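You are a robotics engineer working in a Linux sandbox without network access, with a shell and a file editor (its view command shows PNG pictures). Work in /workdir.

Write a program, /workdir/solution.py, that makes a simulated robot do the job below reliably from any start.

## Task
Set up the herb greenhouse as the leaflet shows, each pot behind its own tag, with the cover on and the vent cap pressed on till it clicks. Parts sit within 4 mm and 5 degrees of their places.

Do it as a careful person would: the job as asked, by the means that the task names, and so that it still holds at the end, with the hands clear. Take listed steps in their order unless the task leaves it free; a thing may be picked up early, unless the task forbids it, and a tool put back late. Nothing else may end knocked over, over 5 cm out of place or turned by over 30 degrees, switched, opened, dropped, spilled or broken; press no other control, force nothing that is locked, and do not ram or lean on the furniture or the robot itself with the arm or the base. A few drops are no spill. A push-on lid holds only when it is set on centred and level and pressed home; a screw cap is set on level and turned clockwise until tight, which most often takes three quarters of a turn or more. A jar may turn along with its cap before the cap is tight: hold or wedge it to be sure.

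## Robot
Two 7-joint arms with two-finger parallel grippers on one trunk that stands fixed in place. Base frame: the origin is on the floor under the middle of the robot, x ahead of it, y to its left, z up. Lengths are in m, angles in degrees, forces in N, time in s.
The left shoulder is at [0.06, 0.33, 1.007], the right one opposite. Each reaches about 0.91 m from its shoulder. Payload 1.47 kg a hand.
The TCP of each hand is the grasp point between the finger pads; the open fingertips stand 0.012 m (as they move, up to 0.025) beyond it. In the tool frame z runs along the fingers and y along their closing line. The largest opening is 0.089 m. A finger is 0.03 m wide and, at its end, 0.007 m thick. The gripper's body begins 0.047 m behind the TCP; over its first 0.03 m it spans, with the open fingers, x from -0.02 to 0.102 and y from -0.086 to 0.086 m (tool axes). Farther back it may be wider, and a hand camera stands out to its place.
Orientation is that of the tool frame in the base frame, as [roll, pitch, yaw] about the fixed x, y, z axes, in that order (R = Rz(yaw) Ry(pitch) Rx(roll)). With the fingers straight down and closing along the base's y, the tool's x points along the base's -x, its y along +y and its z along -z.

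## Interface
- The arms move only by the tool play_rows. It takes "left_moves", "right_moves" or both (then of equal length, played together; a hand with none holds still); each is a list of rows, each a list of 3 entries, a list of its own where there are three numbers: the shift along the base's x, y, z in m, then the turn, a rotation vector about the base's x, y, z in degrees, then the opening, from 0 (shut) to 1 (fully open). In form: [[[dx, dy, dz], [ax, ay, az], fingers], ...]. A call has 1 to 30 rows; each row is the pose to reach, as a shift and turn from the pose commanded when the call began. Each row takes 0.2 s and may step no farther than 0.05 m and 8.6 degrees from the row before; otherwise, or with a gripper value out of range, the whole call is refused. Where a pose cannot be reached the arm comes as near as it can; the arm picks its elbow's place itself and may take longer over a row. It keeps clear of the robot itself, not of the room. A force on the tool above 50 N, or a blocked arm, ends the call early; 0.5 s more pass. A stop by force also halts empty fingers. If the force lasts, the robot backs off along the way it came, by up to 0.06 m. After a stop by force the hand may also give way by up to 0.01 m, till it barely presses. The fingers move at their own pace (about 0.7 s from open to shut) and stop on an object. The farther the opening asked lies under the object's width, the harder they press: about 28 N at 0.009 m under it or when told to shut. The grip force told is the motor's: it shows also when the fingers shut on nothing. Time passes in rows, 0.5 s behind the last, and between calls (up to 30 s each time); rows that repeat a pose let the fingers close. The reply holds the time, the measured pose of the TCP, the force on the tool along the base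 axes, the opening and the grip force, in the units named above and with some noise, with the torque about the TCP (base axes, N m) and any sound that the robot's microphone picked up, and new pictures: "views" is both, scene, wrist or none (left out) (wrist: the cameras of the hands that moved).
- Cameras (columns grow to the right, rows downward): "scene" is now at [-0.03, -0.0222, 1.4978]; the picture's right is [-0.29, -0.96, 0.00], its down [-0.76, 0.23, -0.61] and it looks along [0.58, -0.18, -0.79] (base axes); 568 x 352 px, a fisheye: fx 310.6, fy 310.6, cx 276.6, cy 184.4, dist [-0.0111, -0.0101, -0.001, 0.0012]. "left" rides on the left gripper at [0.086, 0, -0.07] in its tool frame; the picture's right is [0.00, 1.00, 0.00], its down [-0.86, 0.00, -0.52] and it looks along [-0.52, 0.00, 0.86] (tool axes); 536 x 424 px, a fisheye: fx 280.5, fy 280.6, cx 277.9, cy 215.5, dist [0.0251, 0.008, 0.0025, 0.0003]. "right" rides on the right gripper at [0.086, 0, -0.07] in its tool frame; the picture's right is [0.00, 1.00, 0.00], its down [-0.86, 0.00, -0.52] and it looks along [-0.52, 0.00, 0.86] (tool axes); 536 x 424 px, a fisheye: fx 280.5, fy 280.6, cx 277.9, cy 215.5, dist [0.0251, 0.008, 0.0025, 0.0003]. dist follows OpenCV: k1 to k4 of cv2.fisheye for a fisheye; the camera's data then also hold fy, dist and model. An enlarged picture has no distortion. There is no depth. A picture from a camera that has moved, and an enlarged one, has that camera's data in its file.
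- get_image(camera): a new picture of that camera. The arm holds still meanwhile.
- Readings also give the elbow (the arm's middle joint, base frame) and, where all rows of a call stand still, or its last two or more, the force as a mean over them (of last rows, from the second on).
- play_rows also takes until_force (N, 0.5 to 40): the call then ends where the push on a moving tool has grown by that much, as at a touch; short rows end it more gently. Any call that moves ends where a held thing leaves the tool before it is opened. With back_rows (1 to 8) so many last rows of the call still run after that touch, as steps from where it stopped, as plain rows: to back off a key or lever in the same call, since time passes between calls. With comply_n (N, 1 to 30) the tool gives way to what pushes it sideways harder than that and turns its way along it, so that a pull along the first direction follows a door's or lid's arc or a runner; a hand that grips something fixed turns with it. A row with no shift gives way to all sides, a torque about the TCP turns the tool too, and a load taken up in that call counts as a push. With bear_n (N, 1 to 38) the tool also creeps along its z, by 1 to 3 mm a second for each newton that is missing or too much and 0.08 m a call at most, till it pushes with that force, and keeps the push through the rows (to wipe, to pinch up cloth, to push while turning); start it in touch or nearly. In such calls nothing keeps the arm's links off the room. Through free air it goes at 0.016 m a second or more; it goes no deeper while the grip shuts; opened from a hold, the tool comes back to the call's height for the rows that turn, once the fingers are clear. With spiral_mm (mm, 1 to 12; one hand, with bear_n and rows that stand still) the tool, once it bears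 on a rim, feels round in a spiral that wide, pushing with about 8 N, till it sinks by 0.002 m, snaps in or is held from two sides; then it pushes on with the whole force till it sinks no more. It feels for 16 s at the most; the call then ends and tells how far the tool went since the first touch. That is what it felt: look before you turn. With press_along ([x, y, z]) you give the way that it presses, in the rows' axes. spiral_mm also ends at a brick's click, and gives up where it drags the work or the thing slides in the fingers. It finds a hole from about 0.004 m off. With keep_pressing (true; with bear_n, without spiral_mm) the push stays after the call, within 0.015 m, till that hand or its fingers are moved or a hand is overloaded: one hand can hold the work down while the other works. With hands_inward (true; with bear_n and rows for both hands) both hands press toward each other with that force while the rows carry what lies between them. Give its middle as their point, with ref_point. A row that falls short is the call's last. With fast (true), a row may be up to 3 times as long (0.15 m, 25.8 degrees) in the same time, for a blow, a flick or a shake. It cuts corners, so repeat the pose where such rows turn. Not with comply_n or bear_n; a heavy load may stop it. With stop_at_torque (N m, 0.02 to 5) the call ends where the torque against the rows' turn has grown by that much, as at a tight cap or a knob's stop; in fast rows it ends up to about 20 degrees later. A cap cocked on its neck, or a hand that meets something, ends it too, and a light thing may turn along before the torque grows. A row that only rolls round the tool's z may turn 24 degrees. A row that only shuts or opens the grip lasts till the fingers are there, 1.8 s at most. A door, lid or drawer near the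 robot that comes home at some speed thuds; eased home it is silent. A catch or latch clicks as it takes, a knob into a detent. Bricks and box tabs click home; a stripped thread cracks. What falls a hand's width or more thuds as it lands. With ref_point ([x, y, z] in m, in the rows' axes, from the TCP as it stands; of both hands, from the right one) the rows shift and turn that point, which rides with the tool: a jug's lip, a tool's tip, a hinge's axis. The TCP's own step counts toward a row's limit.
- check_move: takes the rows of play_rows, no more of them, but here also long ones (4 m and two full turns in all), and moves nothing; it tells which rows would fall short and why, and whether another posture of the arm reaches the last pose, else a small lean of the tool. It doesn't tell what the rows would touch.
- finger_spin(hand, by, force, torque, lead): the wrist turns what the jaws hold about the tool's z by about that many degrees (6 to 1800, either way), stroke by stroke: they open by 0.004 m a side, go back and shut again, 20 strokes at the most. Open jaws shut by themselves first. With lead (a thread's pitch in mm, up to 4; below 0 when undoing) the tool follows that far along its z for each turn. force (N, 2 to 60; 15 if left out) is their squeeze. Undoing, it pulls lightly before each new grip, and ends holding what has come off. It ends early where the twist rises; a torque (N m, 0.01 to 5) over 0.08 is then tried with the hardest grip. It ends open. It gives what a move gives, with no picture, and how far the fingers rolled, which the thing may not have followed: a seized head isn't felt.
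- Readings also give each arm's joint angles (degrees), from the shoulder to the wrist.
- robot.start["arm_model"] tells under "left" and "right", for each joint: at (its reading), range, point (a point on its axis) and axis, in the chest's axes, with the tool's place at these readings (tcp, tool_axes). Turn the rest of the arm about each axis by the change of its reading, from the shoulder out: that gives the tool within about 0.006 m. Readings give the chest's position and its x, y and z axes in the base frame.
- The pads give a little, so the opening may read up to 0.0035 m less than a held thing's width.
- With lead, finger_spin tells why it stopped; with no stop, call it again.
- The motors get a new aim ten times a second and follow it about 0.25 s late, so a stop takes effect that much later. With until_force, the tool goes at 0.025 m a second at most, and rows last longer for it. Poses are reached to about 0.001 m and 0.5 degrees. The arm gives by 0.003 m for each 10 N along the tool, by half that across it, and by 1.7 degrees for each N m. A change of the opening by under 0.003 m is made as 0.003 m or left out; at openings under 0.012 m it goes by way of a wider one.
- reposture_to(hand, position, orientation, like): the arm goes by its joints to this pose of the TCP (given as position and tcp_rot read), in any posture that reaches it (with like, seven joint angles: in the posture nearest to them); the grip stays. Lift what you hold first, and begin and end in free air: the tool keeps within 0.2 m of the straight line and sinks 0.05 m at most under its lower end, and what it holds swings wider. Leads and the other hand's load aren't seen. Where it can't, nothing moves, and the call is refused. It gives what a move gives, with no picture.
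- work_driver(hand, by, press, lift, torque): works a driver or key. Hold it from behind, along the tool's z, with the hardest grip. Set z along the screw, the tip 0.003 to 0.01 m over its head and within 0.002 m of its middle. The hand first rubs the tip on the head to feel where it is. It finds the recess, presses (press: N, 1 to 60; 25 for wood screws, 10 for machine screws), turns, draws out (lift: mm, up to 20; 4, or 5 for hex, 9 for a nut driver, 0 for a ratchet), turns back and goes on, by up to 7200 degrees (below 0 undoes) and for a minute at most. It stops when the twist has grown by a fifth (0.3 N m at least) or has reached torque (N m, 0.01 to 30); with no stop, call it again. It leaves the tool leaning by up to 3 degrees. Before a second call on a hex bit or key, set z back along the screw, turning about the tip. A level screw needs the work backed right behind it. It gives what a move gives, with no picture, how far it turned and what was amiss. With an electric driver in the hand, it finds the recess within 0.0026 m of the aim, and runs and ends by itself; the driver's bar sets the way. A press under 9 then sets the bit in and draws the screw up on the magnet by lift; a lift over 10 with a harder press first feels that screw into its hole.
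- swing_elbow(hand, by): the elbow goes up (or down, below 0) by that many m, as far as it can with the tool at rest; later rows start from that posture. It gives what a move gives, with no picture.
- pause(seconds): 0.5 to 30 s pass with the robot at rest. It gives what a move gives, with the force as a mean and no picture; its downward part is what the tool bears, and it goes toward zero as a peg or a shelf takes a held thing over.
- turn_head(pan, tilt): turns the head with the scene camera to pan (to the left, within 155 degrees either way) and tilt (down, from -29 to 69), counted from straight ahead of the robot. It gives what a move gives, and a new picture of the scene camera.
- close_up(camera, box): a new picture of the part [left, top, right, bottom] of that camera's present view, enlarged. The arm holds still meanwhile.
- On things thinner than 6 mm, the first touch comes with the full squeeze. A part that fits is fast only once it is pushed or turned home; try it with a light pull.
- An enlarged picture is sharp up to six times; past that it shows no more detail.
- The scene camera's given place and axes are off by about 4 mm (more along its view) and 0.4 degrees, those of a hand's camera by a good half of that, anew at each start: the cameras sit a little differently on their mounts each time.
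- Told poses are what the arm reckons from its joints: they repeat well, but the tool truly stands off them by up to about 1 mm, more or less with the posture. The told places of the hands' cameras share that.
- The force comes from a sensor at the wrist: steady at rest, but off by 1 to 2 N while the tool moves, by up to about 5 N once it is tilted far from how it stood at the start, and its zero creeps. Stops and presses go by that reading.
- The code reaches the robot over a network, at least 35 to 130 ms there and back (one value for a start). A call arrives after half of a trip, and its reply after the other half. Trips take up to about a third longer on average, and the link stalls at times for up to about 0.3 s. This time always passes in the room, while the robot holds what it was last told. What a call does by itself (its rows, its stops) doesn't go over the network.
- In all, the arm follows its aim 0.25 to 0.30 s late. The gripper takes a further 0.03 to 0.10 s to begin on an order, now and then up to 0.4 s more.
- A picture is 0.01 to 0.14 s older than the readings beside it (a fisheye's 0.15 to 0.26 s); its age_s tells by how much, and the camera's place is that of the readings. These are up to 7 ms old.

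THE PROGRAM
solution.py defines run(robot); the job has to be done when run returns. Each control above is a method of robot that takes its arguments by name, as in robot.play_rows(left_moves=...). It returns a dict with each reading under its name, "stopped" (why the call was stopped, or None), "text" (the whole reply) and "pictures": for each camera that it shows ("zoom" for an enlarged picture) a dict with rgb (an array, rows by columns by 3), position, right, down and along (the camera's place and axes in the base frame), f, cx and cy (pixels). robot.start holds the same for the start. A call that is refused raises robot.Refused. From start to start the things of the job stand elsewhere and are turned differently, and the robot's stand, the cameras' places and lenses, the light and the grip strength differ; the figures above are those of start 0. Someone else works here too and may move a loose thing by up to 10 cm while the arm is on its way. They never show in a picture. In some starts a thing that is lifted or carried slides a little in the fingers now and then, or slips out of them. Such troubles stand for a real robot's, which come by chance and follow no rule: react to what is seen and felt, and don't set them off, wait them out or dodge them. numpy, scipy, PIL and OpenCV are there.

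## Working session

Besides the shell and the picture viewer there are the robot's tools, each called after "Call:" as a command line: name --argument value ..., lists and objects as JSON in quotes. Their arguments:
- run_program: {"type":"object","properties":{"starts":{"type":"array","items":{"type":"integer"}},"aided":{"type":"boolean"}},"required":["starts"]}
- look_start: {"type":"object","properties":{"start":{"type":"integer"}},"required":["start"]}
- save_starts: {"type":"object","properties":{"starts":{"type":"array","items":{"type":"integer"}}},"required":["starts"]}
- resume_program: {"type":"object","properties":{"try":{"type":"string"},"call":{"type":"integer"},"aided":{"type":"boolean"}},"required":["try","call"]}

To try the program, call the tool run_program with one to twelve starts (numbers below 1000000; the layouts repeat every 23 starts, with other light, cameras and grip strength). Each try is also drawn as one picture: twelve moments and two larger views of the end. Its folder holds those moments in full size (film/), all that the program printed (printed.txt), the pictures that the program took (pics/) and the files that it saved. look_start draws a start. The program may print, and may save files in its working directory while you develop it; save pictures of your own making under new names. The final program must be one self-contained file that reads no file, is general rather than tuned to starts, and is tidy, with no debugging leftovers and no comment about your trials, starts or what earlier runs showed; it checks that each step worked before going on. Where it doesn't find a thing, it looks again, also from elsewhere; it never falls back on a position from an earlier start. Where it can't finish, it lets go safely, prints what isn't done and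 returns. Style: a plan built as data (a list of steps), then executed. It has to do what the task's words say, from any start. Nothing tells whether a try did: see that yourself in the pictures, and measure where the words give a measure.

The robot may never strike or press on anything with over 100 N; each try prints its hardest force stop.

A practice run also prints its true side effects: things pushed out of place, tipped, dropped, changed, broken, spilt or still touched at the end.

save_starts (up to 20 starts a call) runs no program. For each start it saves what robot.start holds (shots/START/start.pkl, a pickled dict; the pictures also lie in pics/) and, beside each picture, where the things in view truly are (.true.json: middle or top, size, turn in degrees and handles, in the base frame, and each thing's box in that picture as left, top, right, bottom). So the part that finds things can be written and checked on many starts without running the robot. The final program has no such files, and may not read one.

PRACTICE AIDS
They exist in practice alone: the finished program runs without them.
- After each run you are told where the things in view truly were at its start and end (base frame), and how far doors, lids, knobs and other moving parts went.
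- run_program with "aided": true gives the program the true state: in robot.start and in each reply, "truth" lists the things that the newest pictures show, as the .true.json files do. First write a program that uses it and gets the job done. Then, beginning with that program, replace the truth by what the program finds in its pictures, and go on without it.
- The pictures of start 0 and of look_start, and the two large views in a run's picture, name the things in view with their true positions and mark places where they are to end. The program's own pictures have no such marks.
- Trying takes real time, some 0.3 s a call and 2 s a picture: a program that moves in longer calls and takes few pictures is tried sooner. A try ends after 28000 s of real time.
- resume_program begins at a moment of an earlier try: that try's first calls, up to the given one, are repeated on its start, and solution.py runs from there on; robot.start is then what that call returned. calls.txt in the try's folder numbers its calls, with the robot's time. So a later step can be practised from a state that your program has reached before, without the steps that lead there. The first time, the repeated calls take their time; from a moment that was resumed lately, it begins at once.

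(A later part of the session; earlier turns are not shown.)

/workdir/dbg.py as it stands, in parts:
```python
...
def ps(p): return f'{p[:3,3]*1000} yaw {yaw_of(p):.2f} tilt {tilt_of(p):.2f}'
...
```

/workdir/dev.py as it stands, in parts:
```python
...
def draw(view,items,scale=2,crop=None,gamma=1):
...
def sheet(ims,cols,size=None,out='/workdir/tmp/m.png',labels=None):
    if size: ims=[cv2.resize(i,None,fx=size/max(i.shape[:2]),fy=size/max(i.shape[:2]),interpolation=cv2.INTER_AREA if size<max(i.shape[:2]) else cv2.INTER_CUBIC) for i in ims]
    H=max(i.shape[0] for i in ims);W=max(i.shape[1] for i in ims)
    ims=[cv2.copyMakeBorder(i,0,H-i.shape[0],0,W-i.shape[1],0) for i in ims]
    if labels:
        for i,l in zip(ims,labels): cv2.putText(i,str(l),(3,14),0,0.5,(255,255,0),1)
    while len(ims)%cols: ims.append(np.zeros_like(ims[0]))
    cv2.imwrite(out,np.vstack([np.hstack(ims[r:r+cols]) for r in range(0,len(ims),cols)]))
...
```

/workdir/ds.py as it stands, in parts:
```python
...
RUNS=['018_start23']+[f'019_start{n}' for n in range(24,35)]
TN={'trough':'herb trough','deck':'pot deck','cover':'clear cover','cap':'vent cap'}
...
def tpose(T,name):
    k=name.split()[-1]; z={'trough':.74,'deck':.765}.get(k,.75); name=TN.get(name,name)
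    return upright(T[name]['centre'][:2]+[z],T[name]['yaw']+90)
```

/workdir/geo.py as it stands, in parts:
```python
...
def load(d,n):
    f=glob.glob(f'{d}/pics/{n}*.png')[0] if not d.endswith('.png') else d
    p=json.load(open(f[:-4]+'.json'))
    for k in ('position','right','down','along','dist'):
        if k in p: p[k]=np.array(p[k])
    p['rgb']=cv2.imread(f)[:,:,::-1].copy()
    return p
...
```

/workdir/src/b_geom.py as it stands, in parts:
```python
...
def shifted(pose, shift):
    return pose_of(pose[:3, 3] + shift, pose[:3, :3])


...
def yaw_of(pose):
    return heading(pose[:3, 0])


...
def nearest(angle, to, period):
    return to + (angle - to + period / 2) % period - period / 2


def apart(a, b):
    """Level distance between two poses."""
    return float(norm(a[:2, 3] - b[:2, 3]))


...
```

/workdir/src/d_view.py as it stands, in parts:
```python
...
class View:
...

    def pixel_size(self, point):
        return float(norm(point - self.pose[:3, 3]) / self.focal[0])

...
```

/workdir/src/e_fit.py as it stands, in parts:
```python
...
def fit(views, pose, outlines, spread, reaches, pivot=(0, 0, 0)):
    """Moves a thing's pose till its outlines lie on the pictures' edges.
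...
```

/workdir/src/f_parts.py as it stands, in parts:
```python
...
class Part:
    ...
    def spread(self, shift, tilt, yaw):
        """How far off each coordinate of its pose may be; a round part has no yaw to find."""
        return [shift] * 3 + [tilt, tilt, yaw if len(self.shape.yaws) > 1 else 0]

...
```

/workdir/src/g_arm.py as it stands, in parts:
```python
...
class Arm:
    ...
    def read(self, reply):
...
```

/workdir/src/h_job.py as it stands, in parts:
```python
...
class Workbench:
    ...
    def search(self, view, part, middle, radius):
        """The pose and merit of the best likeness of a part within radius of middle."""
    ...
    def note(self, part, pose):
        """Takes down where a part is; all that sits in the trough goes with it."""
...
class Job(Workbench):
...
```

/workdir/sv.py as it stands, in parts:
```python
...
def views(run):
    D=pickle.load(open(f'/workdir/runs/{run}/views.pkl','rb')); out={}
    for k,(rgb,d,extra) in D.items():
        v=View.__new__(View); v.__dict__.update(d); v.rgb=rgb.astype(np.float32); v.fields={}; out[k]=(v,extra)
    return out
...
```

```bash
cd /workdir; cat src/h_job.py src/i_plan.py; cat dev.py ds.py tsurvey.py dbg.py
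```

```text
# ---------------------------------------------------------------- finding the parts

GOOD_FIT, SURE_FIT = 0.55, 0.85
COARSE, FINE = (0.006, 0.003, 0.0015), (0.004, 0.002, 0.001, 0.0005)
HEAD_POSES = ((0, 44), (12, 50), (-12, 38))
SURVEY_AT, SURVEY_RADIUS = [(0.69, y, TABLE) for y in (0.45, 0.15, -0.15, -0.45)], 0.22
# From where a hand's camera looks for a part: how much farther off than usual, and from which side.
VANTAGES = ((1.0, 0), (1.4, 40), (1.4, -40))


def merit(found, enough=0.6):
    return found.support * min(1.0, found.seen / enough)


class Workbench:
    """What is known of the parts, and the means to look for them."""

    def __init__(self, robot):
        self.robot = robot
        self.arms = [Arm(robot, "left"), Arm(robot, "right")]
        self.parts = make_parts()
        self.trough = self.parts["trough"]
        self.table = TABLE
        self.head_turns = 0

    def others(self, part):
        return [other for other in self.parts.values() if other is not part and other.pose is not None]

    def obstacles(self, part=None):
        return np.vstack([place(other.pose, other.skin) for other in self.others(part)])

    def use(self, arm):
        """Parks the other arm, or both."""
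        for idle in self.arms:
            if idle is not arm and norm(between(idle.aim, idle.home)[:3]) > 0.01:
                if any(part.pose is not None for part in self.parts.values()):
                    self.travel(idle, idle.home)
                idle.go_home()

    def travel(self, arm, goal):
        """Takes the hand and its load up, across over all that is in the way, and down to the goal."""
        start, way = arm.aim, (goal - arm.aim)[:2, 3]
        body = hand_corners(arm.width)
        if arm.load:
            body = np.vstack([body, place(arm.held, arm.load.skin)])
        radius = max(0.1, arm.load.radius() + 0.05 if arm.load else 0)
        points = self.obstacles(arm.load)
        along = np.clip((points[:, :2] - start[:2, 3]) @ way / max(way @ way, 1e-9), 0, 1)
        near = norm(points[:, :2] - start[:2, 3] - along[:, None] * way, axis=1) < radius
        floor = points[near, 2].max(initial=self.table + BOARD + TAG_NECK) + 0.12 * radius
        legs = [shifted(end, max(0, floor - place(end, body)[:, 2].min()) * UP) for end in (start, goal)]
        swing = azimuth_of(goal) - azimuth_of(start)
        if abs(swing) > 120:
            legs.insert(1, nudged(legs[0], np.append((legs[1] - legs[0])[:3, 3], swing * UP) / 2))
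        legs = [leg for leg in legs if leg[2, 3] > start[2, 3] + 1e-4 or apart(leg, start) > 1e-4]
        legs = [leg for leg in legs if not np.allclose(leg, goal)]
        arm.move(*legs, goal, step=0.03 if arm.load else 0.045, settle=3)

    def vantage(self, arm, part, farther=1.0, side=0):
        """The easiest pose from which a hand's camera looks at a part."""
        point = part.middle()
        azimuth = heading(point - arm.shoulder) + side
        distance = farther * (0.2 + 0.45 * part.radius())
        poses = [pose_of(point - axes @ (distance * arm.mount[:3, 2] + arm.mount[:3, 3]), axes)
                 for axes in (lean(azimuth, tilt) for tilt in (15, 20, 25, 30, 35, 40, 45))]
        return min(poses, key=arm.strain)

    def hover(self, arm, part, farther=1.0, side=0):
        self.use(arm)
        arm.opening = FULL_OPENING
        self.travel(arm, self.vantage(arm, part, farther, side))
        view = arm.look()
        if arm.mount_support < 0.93:
            arm.calibrate(view)
        return view

    def search(self, view, part, middle, radius):
        """The pose and merit of the best likeness of a part within radius of middle."""
        shape = part.shape
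        view = view.past(body for other in self.others(part) if shape.colour and other.shape.colour == shape.colour
                         for body in other.solids())
        reaches = np.multiply(shape.cell, (3, 2, 1, 0.8))
        best = (None, 0.0)
        for rest in shape.rests:
            poses = [upright((*middle[:2], self.table), yaw) @ rest for yaw in shape.yaws]
            for _, pose in sweep(view, shape.loose, poses, radius, shape.cell, 6):
                found = fit([view], pose, shape.loose, part.spread(0.005, 0, 5), reaches)
                score = merit(found)
                if shape.colour:
                    score *= min(1.0, 0.4 + 1.5 * painted(view, found.pose, shape.loose, shape.colour))
                if score > best[1]:
                    best = (found.pose, score)
        return best

    def look_round(self):
        """The head camera's view with the arms out of the way, from a new head pose each time."""
        self.use(None)
        pan, tilt = HEAD_POSES[self.head_turns % len(HEAD_POSES)]
        self.head_turns += 1
        return View(self.robot.turn_head(pan=pan, tilt=tilt)["pictures"]["scene"])

    def survey(self, *parts):
        """Finds parts roughly, anywhere on the table, with the head's camera."""
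        wide, square = self.look_round(), rectangle(2 * SURVEY_RADIUS, 2 * SURVEY_RADIUS, 0.03)
        views = [View(close_up(self.robot, "scene", wide, square + middle)) for middle in SURVEY_AT]
        for part in parts:
            pose, score = max((self.search(view, part, middle, SURVEY_RADIUS) for view, middle in zip(views, SURVEY_AT)),
                              key=lambda find: find[1])
            if score > 0.7 * GOOD_FIT:
                self.note(part, shifted(pose, (self.table - pose[2, 3]) * UP) if part is self.trough else pose)

    def note(self, part, pose):
        """Takes down where a part is; all that sits in the trough goes with it."""
        if part is self.trough:
            pose = upright(pose[:3, 3], nearest(yaw_of(pose), 0, 180))
            self.table = pose[2, 3]
        if part.placed and part.pose is not None:
            for other in self.others(part):
                if other.placed:
                    other.pose = pose @ inv(part.pose) @ other.pose
        part.pose = pose

    def find(self, arm, part):
        """Finds a part with a hand's camera: where it was, from other sides, then all over the table."""
        for anew in (False, True):
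            if anew:
                self.survey(part)
            for farther, side in VANTAGES:
                view = self.hover(arm, part, farther, side)
                pose, score = self.search(view, part, part.pose[:3, 3], 0.12 * farther)
                if score > GOOD_FIT:
                    self.note(part, pose)
                    return view
        raise Trouble(f"the {part.name} is nowhere to be seen")


# ---------------------------------------------------------------- handling the parts

Grip = namedtuple("Grip", "cost arm azimuth tilt spin")
TILTS = (10, 15, 20, 25, 30, 35, 40)
SETTING_OFFSETS = ((0, 0), (0, 0), (1, 0), (-1, 0), (0, 1), (0, -1), (2, 0), (-2, 0))
PRESS_LIMIT = 44


def grip_pose(part, azimuth, tilt):
    hold = part.hold
    return pinch(place(part.pose, hold.point), azimuth + yaw_of(part.pose), tilt, hold.width, hold.inset)


class Job(Workbench):
    def __init__(self, robot):
        super().__init__(robot)
        self.worker = None
        self.origin = None
        self.clicked = False

    def choose_grip(self, arm, part):
        """The easiest way for an arm to take a part where it is and to set it on its seat."""
        hold, points = part.hold, self.obstacles(part)

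        def cost(tool, opening):
            strain = max(arm.strain(tool), arm.strain(shifted(tool, 0.08 * UP)))
            if strain > 2:
                return strain
            gap = hand_gap(tool, opening, points[norm(points - tool[:3, 3], axis=1) < 0.18])
            return strain + (max(0, 1 - gap / 0.008) ** 2 if gap else 3)

        picks = [(cost(grip_pose(part, azimuth, tilt), hold.opening) + ((tilt - hold.tilt) / 20) ** 2, azimuth, tilt)
                 for azimuth in range(0, 360, 15 if hold.round else 180) for tilt in TILTS]
        best = Grip(np.inf, arm, 0, 0, 0)
        for first, azimuth, tilt in sorted(picks):
            if first > best.cost:
                break
            start = grip_pose(part, azimuth, tilt)
            for spin in part.setting.spins:
                end = part.seat_pose() @ upright(max(0, part.setting.sink) * UP, spin) @ inv(part.pose) @ start
                total = first + cost(end, hold.release) + ((azimuth_of(end) - azimuth_of(start)) / 300) ** 2
                best = min(best, Grip(total, arm, azimuth, tilt, spin), key=lambda grip: grip.cost)
        return best

    def take(self, part, grip, first_view):
        arm, hold = grip.arm, part.hold
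        arm.opening = hold.opening
        self.travel(arm, shifted(grip_pose(part, grip.azimuth, grip.tilt), 0.05 * UP))
        view = arm.look(place(part.pose, 1.4 * (part.skin - part.skin.mean(0)) + part.skin.mean(0)))
        found = fit([first_view, view], part.pose, part.shape.loose, part.spread(0.004, 1, 4), COARSE + FINE[2:],
                    hold.point)
        if merit(fit([view], found.pose, part.shape.loose, part.spread(0.0002, 0, 0), (0.001,)), 0.3) < GOOD_FIT:
            raise Trouble(f"the {part.name} is no longer where it was")
        part.pose = found.pose
        goal = grip_pose(part, grip.azimuth, grip.tilt)
        arm.move(shifted(goal, 0.045 * UP), settle=0)
        if arm.move(goal, step=0.006, until_force=3):
            if arm.pose[2, 3] > goal[2, 3] + 0.004:
                raise Trouble(f"the fingers met something over the {part.name}")
            arm.rise(0.001)
        arm.grip(0)
        if abs(arm.width - hold.width + 0.001) > 0.004:
            arm.grip(hold.opening)
            raise Trouble(f"the fingers did not close on the {part.name}")
        arm.load, arm.held, self.origin = part, inv(arm.pose) @ part.pose, part.pose
        arm.held[1, 3] -= place(arm.held, hold.point)[1]
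        arm.rise(0.03)

    def sight_load(self, arm, view):
        """Finds how the load sits in the fingers now."""
        part = arm.load
        slides = [np.zeros(6)] + [s * step for step in np.diag([0.004] * 3 + [6] * 3) for s in (1, -1)]
        best = Fit(part.pose, 0.0, 0.0)
        for slide in slides:
            found = fit([view], nudged(part.pose, slide, part.hold.point), part.shape.held,
                        part.spread(0.002, 2, 3), FINE, part.hold.point)
            best = max(best, found, key=lambda one: one.support - 0.05 * slide.any() * (one is found))
            if best.support > SURE_FIT:
                break
        if merit(best, 0.25) < GOOD_FIT:
            raise Trouble(f"the {part.name} does not sit in the fingers as it should")
        arm.held, part.pose = inv(arm.pose) @ best.pose, best.pose

    def sight_trough(self, view):
        trough = self.trough
        found = fit([view], trough.pose, trough.shape.loose, (0.002, 0.002, 0, 0, 0, 1), COARSE)
        if merit(found, 0.2) < GOOD_FIT or apart(found.pose, trough.pose) > 0.003:
            pose, score = self.search(view, trough, trough.pose[:3, 3], 0.12)
            if score < 0.5 * GOOD_FIT:
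                raise Trouble("the trough is no longer where it was")
            self.note(trough, pose)

    def sight_seat(self, view, part):
        seat = part.seat_pose()
        found = fit([view], seat, part.setting.mark, (0.002, 0.002, 0, 0, 0, 0), FINE)
        if found.seen > 0.5 and found.support > 0.7:
            self.note(part.base, shifted(part.base.pose, (found.pose - seat)[:3, 3]))

    def deliver(self, part, grip):
        arm, setting = grip.arm, part.setting

        def tool(height, shift=(0, 0, 0)):
            return shifted(part.seat_pose() @ upright(height * UP, grip.spin) @ inv(arm.held), shift)

        nearer, higher = setting.standoff
        self.travel(arm, tool(higher, -nearer * turn(azimuth_of(tool(0)) * UP)[:, 0]))
        view = arm.look()
        self.sight_load(arm, view)
        self.sight_trough(view.past(part.solids()))
        self.sight_seat(view.past(part.solids()), part)
        arm.move(tool(higher), step=0.03, settle=0)
        for offset in SETTING_OFFSETS:
            shift = part.seat_pose()[:3, :2] @ offset * setting.slack / 5
            for height in setting.heights:
                arm.move(tool(height, shift), step=0.02, settle=3)
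                view = arm.look(np.vstack([place(pose, part.skin) for pose in (part.pose, part.seat_pose())]))
                self.sight_load(arm, view)
                self.sight_seat(view.past(part.solids()), part)
                arm.aim = arm.pose
            goal = tool(setting.sink, shift)
            arm.move(tool(setting.heights[-1] - 0.002, shift), goal, step=0.004, until_force=3)
            if (part.pose - part.seat_pose())[2, 3] < setting.slack:
                return self.let_go(arm)
            arm.rise(max(0.004, (tool(setting.heights[0]) - arm.pose)[2, 3]))
        raise Trouble(f"the {part.name} does not go down on its seat")

    def let_go(self, arm):
        part, arm.load = arm.load, None
        arm.grip(part.hold.release)
        arm.rise(0.05)

    # The steps of the plan, and their checks.

    def find_all(self, *parts):
        self.survey(*(part for part in parts if part.pose is None))

    def check_found(self, *parts):
        for part in parts:
            if part.pose is None:
                raise Trouble(f"the {part.name} is nowhere to be seen")

    def read_leaflet(self, trough):
        behind = box((0.22, 0.3), (-0.3, 0.3), (0, 0.27)) + trough.pose[:3, 3]
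        herbs = herbs_on_leaflet(View(close_up(self.robot, "scene", self.look_round(), behind)))
        if not herbs:
            raise Trouble("the leaflet can't be made out")
        for herb, y in zip(herbs, BAYS):
            for kind in ("pot", "tag"):
                self.parts[f"{herb} {kind}"].seat[1, 3] = y

    def put(self, part):
        part.placed = False
        arm = min((self.choose_grip(arm, part) for arm in self.arms), key=lambda grip: grip.cost).arm
        if arm is not self.worker:
            self.find(arm, self.trough)
        self.worker = arm
        view = self.find(arm, part)
        grip = self.choose_grip(arm, part)
        if grip.cost > 3:
            raise Trouble(f"the hand can't get at the {part.name}")
        self.take(part, grip, view)
        self.deliver(part, grip)

    def check_seated(self, part):
        seat = part.seat_pose()
        view = self.worker.look(place(seat, part.skin))
        found = fit([view], seat, part.shape.seated, part.spread(0.002, 1, 2), FINE, part.hold.point)
        miss = between(seat, found.pose)
        if merit(found, 0.3) < GOOD_FIT or norm(miss[:2]) > 0.0035 or abs(miss[2]) > 0.004 or norm(miss[3:]) > 4:
            raise Trouble(f"the {part.name} does not sit in its place")
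        part.pose, part.placed = upright((*found.pose[:2, 3], seat[2, 3]), yaw_of(found.pose)), True

    def press(self, cap):
        """Presses on the cap's middle with shut fingers, straight down, till it clicks."""
        arm = self.worker
        arm.grip(0)
        poses = [pinch(place(cap.pose, CAP_HEIGHT * UP), azimuth_of(arm.pose), tilt, 0, 0.001) for tilt in (18, 24, 30)]
        top = next((pose for pose in poses if arm.strain(pose) < 0.6), poses[-1])
        arm.move(shifted(top, 0.01 * UP), step=0.02)
        if not arm.move(shifted(top, -0.006 * UP), step=0.004, until_force=3):
            raise Trouble("the fingers did not meet the cap")
        rest, way = arm.force, np.zeros(6)
        while not self.clicked and arm.force[2] - rest[2] < PRESS_LIMIT and way[2] > -0.06:
            step = np.array([*(0.0004 * (arm.force - rest)[:2]), -0.003, 0, 0, 0])
            reply = arm.send([step / 2, step, step])
            self.clicked, way = bool(reply.get("heard")), way + step
            if reply["stopped"]:
                break
        if not reply["stopped"]:
            arm.send([-way * k / 6 for k in (1, 2, 3, 4, 5, 6, 6)])
        arm.aim = arm.pose
        arm.rise(0.05)

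    def check_clicked(self, cap):
        self.check_seated(cap)
        if not self.clicked:
            raise Trouble("the cap has not clicked")

    def recover(self):
        """Sets down what a hand still holds where it came from, and lifts the hand clear."""
        arm = self.worker
        if arm and arm.load:
            goal = self.origin @ inv(arm.held)
            self.travel(arm, shifted(goal, 0.03 * UP))
            arm.move(shifted(goal, -0.003 * UP), step=0.004, until_force=3)
            self.let_go(arm)

    def park(self):
        self.use(None)


# ---------------------------------------------------------------- the plan

Step = namedtuple("Step", "title action check parts")
POTS, TAGS = ([f"{herb} {kind}" for herb in HERBS] for kind in ("pot", "tag"))
PLAN = [
    Step("find the parts", Job.find_all, Job.check_found, ["trough", "deck", "cover", *POTS, "cap", *TAGS]),
    Step("read the leaflet", Job.read_leaflet, Job.check_found, ["trough"]),
    Step("lay the deck in the trough", Job.put, Job.check_seated, ["deck"]),
    *(Step(f"hang the {pot} in its hole", Job.put, Job.check_seated, [pot]) for pot in POTS),
    *(Step(f"stick the {tag} in its slot", Job.put, Job.check_seated, [tag]) for tag in TAGS),
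    Step("put the cover on", Job.put, Job.check_seated, ["cover"]),
    Step("set the cap on the vent", Job.put, Job.check_seated, ["cap"]),
    Step("press the cap till it clicks", Job.press, Job.check_clicked, ["cap"]),
]
TRIES = 5


def attempt(job, title, *actions):
    """Runs the actions and tells whether all went well."""
    try:
        for action in actions:
            action()
    except (Trouble, job.robot.Refused) as trouble:
        print(f"{title}: {trouble}")
        return False
    return True


def execute(job, step):
    parts = [job.parts[name] for name in step.parts]
    for _ in range(TRIES):
        if attempt(job, step.title, lambda: step.action(job, *parts), lambda: step.check(job, *parts)):
            return True
        attempt(job, "setting down", job.recover)
    return False


def run(robot):
    job = Job(robot)
    undone = list(PLAN)
    while undone and execute(job, undone[0]):
        undone.pop(0)
    attempt(job, "parking", job.park)
    print("Not done: " + "; ".join(step.title for step in undone) if undone else "The greenhouse is set up.")
import glob,pickle,json,sys
for f in sorted(glob.glob('/workdir/src/*.py')): exec(compile(open(f).read(),f,'exec'))
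np.set_printoptions(precision=4,suppress=True,linewidth=170)
def toolpose(r,side): return pose_of(r[side+'_position'],Rotation.from_euler('xyz',r[side+'_tcp_rot'],degrees=True).as_matrix())
def loadpic(f):
    p=json.load(open(f[:-4]+'.json')); p['rgb']=cv2.imread(f)[:,:,::-1].copy(); return p
def draw(view,items,scale=2,crop=None,gamma=1):
    im=(255*(view.rgb[:,:,::-1]/255)**gamma).astype(np.uint8)
    im=cv2.resize(im,None,fx=scale,fy=scale,interpolation=cv2.INTER_CUBIC); allp=[]
    for pose,outlines in items:
        for o in outlines:
            P,N,_=trace(view,pose,o,2.5)
            for p in view.project(place(pose,P)):
                q=(p+0.5)*scale-0.5; allp.append(q); cv2.circle(im,tuple(int(round(c*16)) for c in q),10,(255,0,255),-1,cv2.LINE_AA,4)
    if crop and allp:
        a=np.maximum(np.min(allp,0)-crop,0).astype(int); b=(np.max(allp,0)+crop).astype(int); im=im[a[1]:b[1],a[0]:b[0]]
    return im
def sheet(ims,cols,size=None,out='/workdir/tmp/m.png',labels=None):
    if size: ims=[cv2.resize(i,None,fx=size/max(i.shape[:2]),fy=size/max(i.shape[:2]),interpolation=cv2.INTER_AREA if size<max(i.shape[:2]) else cv2.INTER_CUBIC) for i in ims]
    H=max(i.shape[0] for i in ims);W=max(i.shape[1] for i in ims)
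    ims=[cv2.copyMakeBorder(i,0,H-i.shape[0],0,W-i.shape[1],0) for i in ims]
    if labels:
        for i,l in zip(ims,labels): cv2.putText(i,str(l),(3,14),0,0.5,(255,255,0),1)
    while len(ims)%cols: ims.append(np.zeros_like(ims[0]))
    cv2.imwrite(out,np.vstack([np.hstack(ims[r:r+cols]) for r in range(0,len(ims),cols)]))
def observe(views,pose,outlines,reach=2):
    """edge rays: list of (view idx, outline idx, model points, normals, measured pixels)"""
    out=[]
    for j,v in enumerate(views):
        for i,o in enumerate(outlines):
            P,N,_=trace(v,pose,o,2.5)
            if len(P)==0: continue
            px=v.project(place(pose,P)); off,fall=find_edges(v.field(o.field),px,N,reach); k=fall>0.05
            if k.any(): out.append((j,i,P[k],N[k],(px+N*off[:,None])[k]))
    return out
def ps(p): return f'{p[:3,3]*1000} yaw {yaw_of(p):.2f} tilt {tilt_of(p):.2f}'
from sv import *
import time
RUNS=['018_start23']+[f'019_start{n}' for n in range(24,35)]
TN={'trough':'herb trough','deck':'pot deck','cover':'clear cover','cap':'vent cap'}
def allparts():
    return list(make_parts().values())
def tpose(T,name):
    k=name.split()[-1]; z={'trough':.74,'deck':.765}.get(k,.75); name=TN.get(name,name)
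    return upright(T[name]['centre'][:2]+[z],T[name]['yaw']+90)
from ds import *
class Fake:
    start=pickle.load(open('shots/0/start.pkl','rb'))
order=["trough", "deck", "cover", *POTS, "cap", *TAGS]
res={n:[] for n in order}; res2={n:[] for n in order+['trough L']}
for r in RUNS:
    V=views(r); T=V['000_scene'][1][0]; J=Job(Fake); t0=time.time()
    for n in order:
        P=J.parts[n]; c=[J.search(V[k][0],P,(.69,y),.22) for k,y in zip(('001_scenez','002_scenez','003_scenez'),(.32,0,-.32))]
        p,s=max(c,key=lambda a:a[1]); J.note(P,p); tp=tpose(T,n)
        res[n].append(f'{s:.2f}/{max([b for a,b in c if a is not None and apart(a,tp)>.03]+[0]):.2f}'+('' if apart(p,tp)<.025 else '!!'))
    for key,(v,e) in list(V.items())[5:]:
        n=key.split('_')[2]; n={b:a for a,b in TN.items()}.get(n,n); P=J.parts[n]; tp=tpose(T,n)
        p,s=J.search(v,P,P.pose[:3,3],.12); J.note(P,p); d=(p-tp)[:3,3]*1000
        res2[n+' L'*('left_herb' in key)].append(f'{s:.2f}({d[0]:.0f},{d[1]:.0f},{d[2]:.0f}'+(f';{nearest(yaw_of(p)-yaw_of(tp),0,360 if n=="deck" else 180):.0f})' if len(P.shape.yaws)>1 else ')'))
print(time.time()-t0)
for R in(res,res2):
  for n,v in R.items(): print(n,' '.join(v))

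np.set_printoptions(precision=4, suppress=True, linewidth=170)
import pickle
VIEWS = {}
def keep(name, view, *extra):
    VIEWS[f'{len(VIEWS):03d}_{name}'] = (view.rgb.astype(np.uint8), {k: v for k, v in view.__dict__.items() if k not in ('rgb', 'fields')}, extra)
def dump():
    pickle.dump(VIEWS, open('views.pkl', 'wb'))
def ps(p): return f'{p[:3,3]*1000} yaw {yaw_of(p):.2f} tilt {tilt_of(p):.2f}'
def say(tag, arm, r):
    extra = [l for l in r['text'].split('\n') if not l.startswith(('left_', 'right_', 'chest', 'head', 'time', 'left joints', 'right joints', 'truth'))]
    print(tag, 't', r['time'], arm.pose[:3, 3], 'w', arm.width, 'g', r[arm.side + '_grasp_force'], 'F', arm.force, arm.joints.round(), (r['stopped'] or '')[:80], [e[:150] for e in extra if not e.startswith('stopped')])
def truth(r):
    return {t['name']: t for t in r.get('truth', [])}
```

```bash
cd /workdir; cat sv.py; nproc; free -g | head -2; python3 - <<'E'
import re
s=open('src/h_job.py').read()
s=s.replace("""                if score > best[1]:
                    best = (found.pose, score)
        return best
""","""                if score > best[1]:
                    best = (view.slid(found.pose, pose[2, 3]) if rough else found.pose, score)
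        return best
""").replace("def search(self, view, part, middle, radius):","def search(self, view, part, middle, radius, rough=False):")
open('src/h_job.py','w').write(s)
s=open('src/d_view.py').read()
s=s.replace('''    def pixel_size(self, point):''','''    def slid(self, pose, level):
        """A pose moved along the line of sight to a height."""
        ray = (pose - self.pose)[:3, 3]
        return shifted(pose, ray * (level - pose[2, 3]) / ray[2])

    def pixel_size(self, point):''')
open('src/d_view.py','w').write(s)
E
cat > tsurvey.py <<'E'
from ds import *
from multiprocessing import Pool
cv2.setNumThreads(1)
class Fake:
    start=pickle.load(open('shots/0/start.pkl','rb'))
order=["trough", "deck", "cover", *POTS, "cap", *TAGS]
def one(r):
    res={};res2={}
    V=views(r); T=V['000_scene'][1][0]; J=Job(Fake); t0=time.time()
    for n in order:
        P=J.parts[n]; c=[J.search(V[k][0],P,(.69,y),.22,True) for k,y in zip(('001_scenez','002_scenez','003_scenez'),(.32,0,-.32))]
        p,s=max(c,key=lambda a:a[1]); J.note(P,p); tp=tpose(T,n)
        res[n]=(f'{s:.2f}/{max([b for a,b in c if a is not None and apart(a,tp)>.03]+[0]):.2f}'+(f'({apart(p,tp)*1000:.0f})' if apart(p,tp)<.025 else '!!'))
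    for key,(v,e) in list(V.items())[5:]:
        n=key.split('_')[2]; n={b:a for a,b in TN.items()}.get(n,n); P=J.parts[n]; tp=tpose(T,n)
        p,s=J.search(v,P,P.pose[:3,3],.12); J.note(P,p); d=(p-tp)[:3,3]*1000
        res2[n+' L'*('left_herb' in key)]=(f'{s:.2f}({d[0]:.0f},{d[1]:.0f},{d[2]:.0f}'+(f';{nearest(yaw_of(p)-yaw_of(tp),0,360 if n=="deck" else 180):.0f})' if len(P.shape.yaws)>1 else ')'))
    return res,res2,time.time()-t0
if __name__=='__main__':
    out=Pool(4).map(one,RUNS)
    print(out[0][2])
    for i in (0,1):
        for n in out[0][i]: print(n,' '.join(o[i].get(n,'-') for o in out))
E
time python3 tsurvey.py
```

```text
from dev import *
def views(run):
    D=pickle.load(open(f'/workdir/runs/{run}/views.pkl','rb')); out={}
    for k,(rgb,d,extra) in D.items():
        v=View.__new__(View); v.__dict__.update(d); v.rgb=rgb.astype(np.float32); v.fields={}; out[k]=(v,extra)
    return out
if __name__=='__main__':
    ims=[];lab=[]
    for k,(v,e) in views(sys.argv[1]).items():
        if len(sys.argv)>4 and not any(a in k for a in sys.argv[4:]): continue
        n=k[4:].split('_')[0]; items=[]
        if e and n+'_outlines' in globals(): items=[(e[0],globals()[n+'_outlines'](*e[1:]))]
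        ims.append(draw(v,items,2)); lab.append(k)
    sheet(ims,int(sys.argv[2]),int(sys.argv[3]),labels=lab)
2
               total        used        free      shared  buff/cache   available
Mem:               3           0           3           0           0           3
26.58365297317505
trough 1.00/0.60(9) 1.00/0.65(3) 0.99/0.51(5) 1.00/0.56(5) 0.61/0.54(4) 0.93/0.47(15) 0.61/0.60(8) 1.00/0.61(2) 1.00/0.61(5) 1.00/0.67(8) 0.99/0.58(15) 0.95/0.62(4)
deck 0.95/0.34!! 0.96/0.26(21) 0.95/0.28(4) 0.98/0.36(4) 0.96/0.36(6) 0.94/0.25(8) 0.82/0.41(13) 0.91/0.39(16) 0.95/0.32(19) 0.96/0.31(24) 0.94/0.30!! 0.96/0.32(7)
cover 0.93/0.56(14) 0.91/0.48(10) 0.93/0.52(7) 0.90/0.49(3) 0.63/0.50(7) 0.65/0.51(9) 0.82/0.54(3) 0.90/0.54(4) 0.83/0.51(7) 0.92/0.50(9) 0.86/0.41(15) 0.91/0.53(9)
basil pot 0.75/0.21(10) 0.73/0.10(6) 0.74/0.16(3) 0.73/0.14(3) 0.70/0.17(5) 0.70/0.12(19) 0.56/0.12(5) 0.69/0.14(6) 0.77/0.10(9) 0.74/0.10(13) 0.75/0.11(20) 0.74/0.12(6)
chives pot 0.89/0.10(12) 0.90/0.10(8) 0.87/0.08(2) 0.88/0.10(2) 0.84/0.09(5) 0.82/0.10(20) 0.86/0.14(6) 0.88/0.10(7) 0.88/0.09(10) 0.92/0.10(16) 0.91/0.09(23) 0.90/0.11(8)
sage pot 0.90/0.16(8) 0.78/0.16(5) 0.81/0.13(3) 0.83/0.14(2) 0.88/0.12(4) 0.76/0.15(18) 0.77/0.14(5) 0.83/0.14(5) 0.91/0.10(8) 0.81/0.14(12) 0.80/0.12(18) 0.81/0.18(5)
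cap 0.71/0.35(7) 0.65/0.34(5) 0.80/0.34(6) 0.91/0.33(4) 0.78/0.36(5) 0.60/0.34(21) 0.73/0.33(6) 0.67/0.36(6) 0.78/0.35(7) 0.60/0.38(12) 0.61/0.36(19) 0.60/0.26(6)
basil tag 0.75/0.45(2) 0.78/0.24(5) 0.78/0.55(14) 0.61/0.47(13) 0.75/0.19(9) 0.78/0.29(15) 0.78/0.21(9) 0.75/0.18(5) 0.69/0.19(1) 0.75/0.30(7) 0.63/0.18(15) 0.78/0.26(4)
chives tag 0.79/0.24(4) 0.89/0.23(3) 0.66/0.25(9) 0.61/0.21(9) 0.65/0.24(8) 0.79/0.29(16) 0.66/0.21(6) 0.68/0.23(4) 0.68/0.23(4) 0.79/0.25(8) 0.59/0.20(15) 0.92/0.25(4)
sage tag 1.00/0.30(5) 1.00/0.39(2) 0.95/0.23(9) 0.97/0.23(8) 0.78/0.28(8) 1.00/0.40(18) 0.95/0.28(6) 1.00/0.38(4) 0.92/0.30(4) 1.00/0.31(9) 1.00/0.28(18) 0.97/0.25(4)
trough 1.00(0,-1,-0;-0) 1.00(-0,-1,-1;0) 0.99(-0,-0,-0;0) 1.00(-1,0,-0;0) 1.00(-0,-1,-1;0) 1.00(-0,1,-0;0) 1.00(1,-0,0;0) 1.00(-0,-1,-0;-1) 1.00(1,0,0;-0) 1.00(-1,1,-0;0) 0.99(0,1,0;0) 0.99(-0,1,-0;0)
deck 1.00(-0,-1,0;1) 1.00(-0,-1,0;0) 1.00(-0,-0,0;0) 1.00(-0,0,1;-0) 1.00(-0,-0,0;0) 1.00(0,1,1;0) 1.00(0,-1,1;0) 1.00(-2,-1,0;-0) 1.00(-0,1,1;-0) 1.00(-0,2,1;-0) 1.00(0,1,1;1) 1.00(-0,0,1;-0)
cover 0.90(-1,-1,-0;0) 0.98(0,-1,-1;0) 0.89(-1,-1,-0;-0) 0.62(-1,0,-1;-0) 0.90(-1,-0,-0;0) 0.93(-0,0,0;-0) 0.58(-2,-1,-2;-0) 0.98(-1,-1,-0;-1) 0.88(-0,0,0;-0) 0.87(-1,1,0;-0) 0.90(-0,-0,1;1) 0.66(-1,-0,-2;-1)
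trough L 1.00(-1,0,-0;-0) 1.00(-0,0,0;0) 1.00(-0,1,0;1) 1.00(0,1,0;0) 1.00(1,-0,-0;0) 1.00(-0,0,-1;0) 1.00(0,0,0;0) 0.99(-0,1,1;-1) 0.99(0,-0,0;-0) 1.00(-0,-0,-0;-0) 1.00(1,1,0;-0) 1.00(-0,1,-0;0)
chives pot 1.00(-1,-0,-3) 1.00(0,0,-1) 1.00(-1,1,-2) 1.00(0,1,-2) 1.00(-0,1,-2) 1.00(-1,0,-2) 1.00(-1,0,-2) 1.00(-1,0,-3) 1.00(-1,0,-2) 1.00(-0,0,-3) 1.00(-0,1,-2) 1.00(-1,0,-3)
basil pot 1.00(-1,0,-2) 1.00(0,0,-1) 0.99(-1,1,-2) 0.99(0,1,-1) 1.00(-0,1,-1) 0.98(-1,0,-2) 1.00(-0,0,-1) 0.92(-1,0,-1) 1.00(-0,0,-1) 1.00(-1,0,-3) 1.00(0,1,-1) 1.00(-0,1,-2)
sage pot 0.75(-1,0,2) 0.87(-0,1,1) 0.78(-1,1,1) 0.81(1,1,1) 0.78(0,1,2) 0.83(-0,0,1) 0.98(-1,1,-1) 0.75(-0,-0,1) 0.79(-0,0,2) 0.78(0,1,1) 0.88(0,1,1) 0.79(0,0,1)
basil tag 0.92(-1,-0,-5;-0) 0.97(-0,1,-3;0) 0.83(-1,1,-2;0) 0.94(-0,1,-4;0) 0.97(-0,1,-4;-1) 0.94(-1,0,-3;0) 0.97(-1,0,-4;-0) 0.94(-0,0,-3;0) 0.92(-0,0,-3;0) 0.94(-1,0,-3;0) 0.92(-0,1,-3;1) 0.89(-0,0,-4;1)
sage tag 0.75(-1,-0,-4;0) 0.86(-1,-0,-3;-1) 0.86(-2,1,-3;-0) 0.75(-0,1,-2;0) 0.72(-0,-0,-2;-1) 0.81(-1,0,-3;1) 0.78(-1,-0,-3;-0) 0.75(-1,-0,-2;0) 0.81(-1,-0,-2;-0) 0.89(-1,-0,-2;1) 0.84(-0,0,-1;0) 0.78(-1,0,-3;0)
chives tag 0.56(-1,-1,-2;-0) 0.64(-0,1,-3;0) 0.78(-1,1,-3;1) 0.61(0,1,-2;0) 0.64(1,1,-3;-1) 0.83(-1,0,-5;1) 0.67(-0,-0,-3;0) 0.53(-1,-1,-1;-0) 0.72(-1,0,-4;1) 0.81(-1,0,-4;1) 0.83(-1,1,-5;0) 0.64(0,-0,-3;0)
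cap 1.00(-1,0,-4) 1.00(0,1,-2) 1.00(-1,1,-4) 1.00(1,1,-3) 1.00(0,-0,-3) 1.00(-0,-0,-3) 1.00(-0,0,-2) 1.00(-1,-0,-4) 1.00(0,0,-2) 1.00(-1,0,-3) 1.00(0,1,-3) 1.00(-0,0,-4)
real	1m21.241s
user	2m38.177s
sys	0m2.047s
```

```bash
cd /workdir; cat > t.py <<'E'
from tsurvey import *
ims=[]
for r in ['019_start27','019_start29','019_start28']:
    V=views(r); T=V['000_scene'][1][0]; J=Job(Fake)
    for n,k,y in (('trough','002_scenez',0),('cover','003_scenez',-.32)):
        P=J.parts[n]; v=V[k][0]
        p,s=J.search(v,P,(.69,y),.22); print(r,n,s,ps(p),ps(tpose(T,n)))
        f=fit([v],tpose(T,n),P.shape.loose,P.spread(0.005,0,5),(0.012,0.008,0.004,0.003)); print('   from truth',f.support,f.seen,ps(f.pose))
        ims.append(draw(v,[(p,P.shape.loose)],1))
sheet(ims,3,600)
E
python3 t.py
```

```text
019_start27 trough 0.6062500000000001 [719.2495 -14.5446 721.3201] yaw -0.54 tilt 0.00 [704. -11. 740.] yaw -1.00 tilt 0.00
   from truth 0.5687500000000001 0.9999999999999999 [718.7526 -14.4661 722.0656] yaw -0.53 tilt 0.00
019_start27 cover 0.6331249999999999 [ 682.1923 -392.4062  750.6563] yaw 83.06 tilt 0.00 [ 685. -389.  750.] yaw 83.00 tilt 0.00
   from truth 0.9125 1.0 [ 680.2935 -391.4039  753.1575] yaw 82.96 tilt 0.00
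019_start29 trough 0.6062500000000001 [708.3291   2.4    723.3889] yaw -0.20 tilt 0.00 [696.  -5. 740.] yaw -1.00 tilt 0.00
   from truth 0.6000000000000001 0.9999999999999999 [708.1711   2.4437 723.5968] yaw -0.22 tilt 0.00
019_start29 cover 0.8151442307692309 [ 668.5845 -360.5044  753.6428] yaw -87.35 tilt 0.00 [ 674. -367.  750.] yaw 92.00 tilt 0.00
   from truth 0.846875 1.0 [ 667.8563 -360.1444  754.2432] yaw 92.60 tilt 0.00
019_start28 trough 0.8312499999999999 [733.6355 119.4296 716.0407] yaw 5.27 tilt 0.00 [706. 112. 740.] yaw 6.00 tilt 0.00
   from truth 0.81875 0.9999999999999999 [732.4143 119.4443 717.2326] yaw 5.29 tilt 0.00
019_start28 cover 0.649375 [ 681.8774 -271.6777  757.5344] yaw 87.02 tilt 0.00 [ 690. -284.  750.] yaw 87.00 tilt 0.00
   from truth 0.7943749999999999 1.0 [ 681.1797 -271.4077  758.3835] yaw 86.97 tilt 0.00
```

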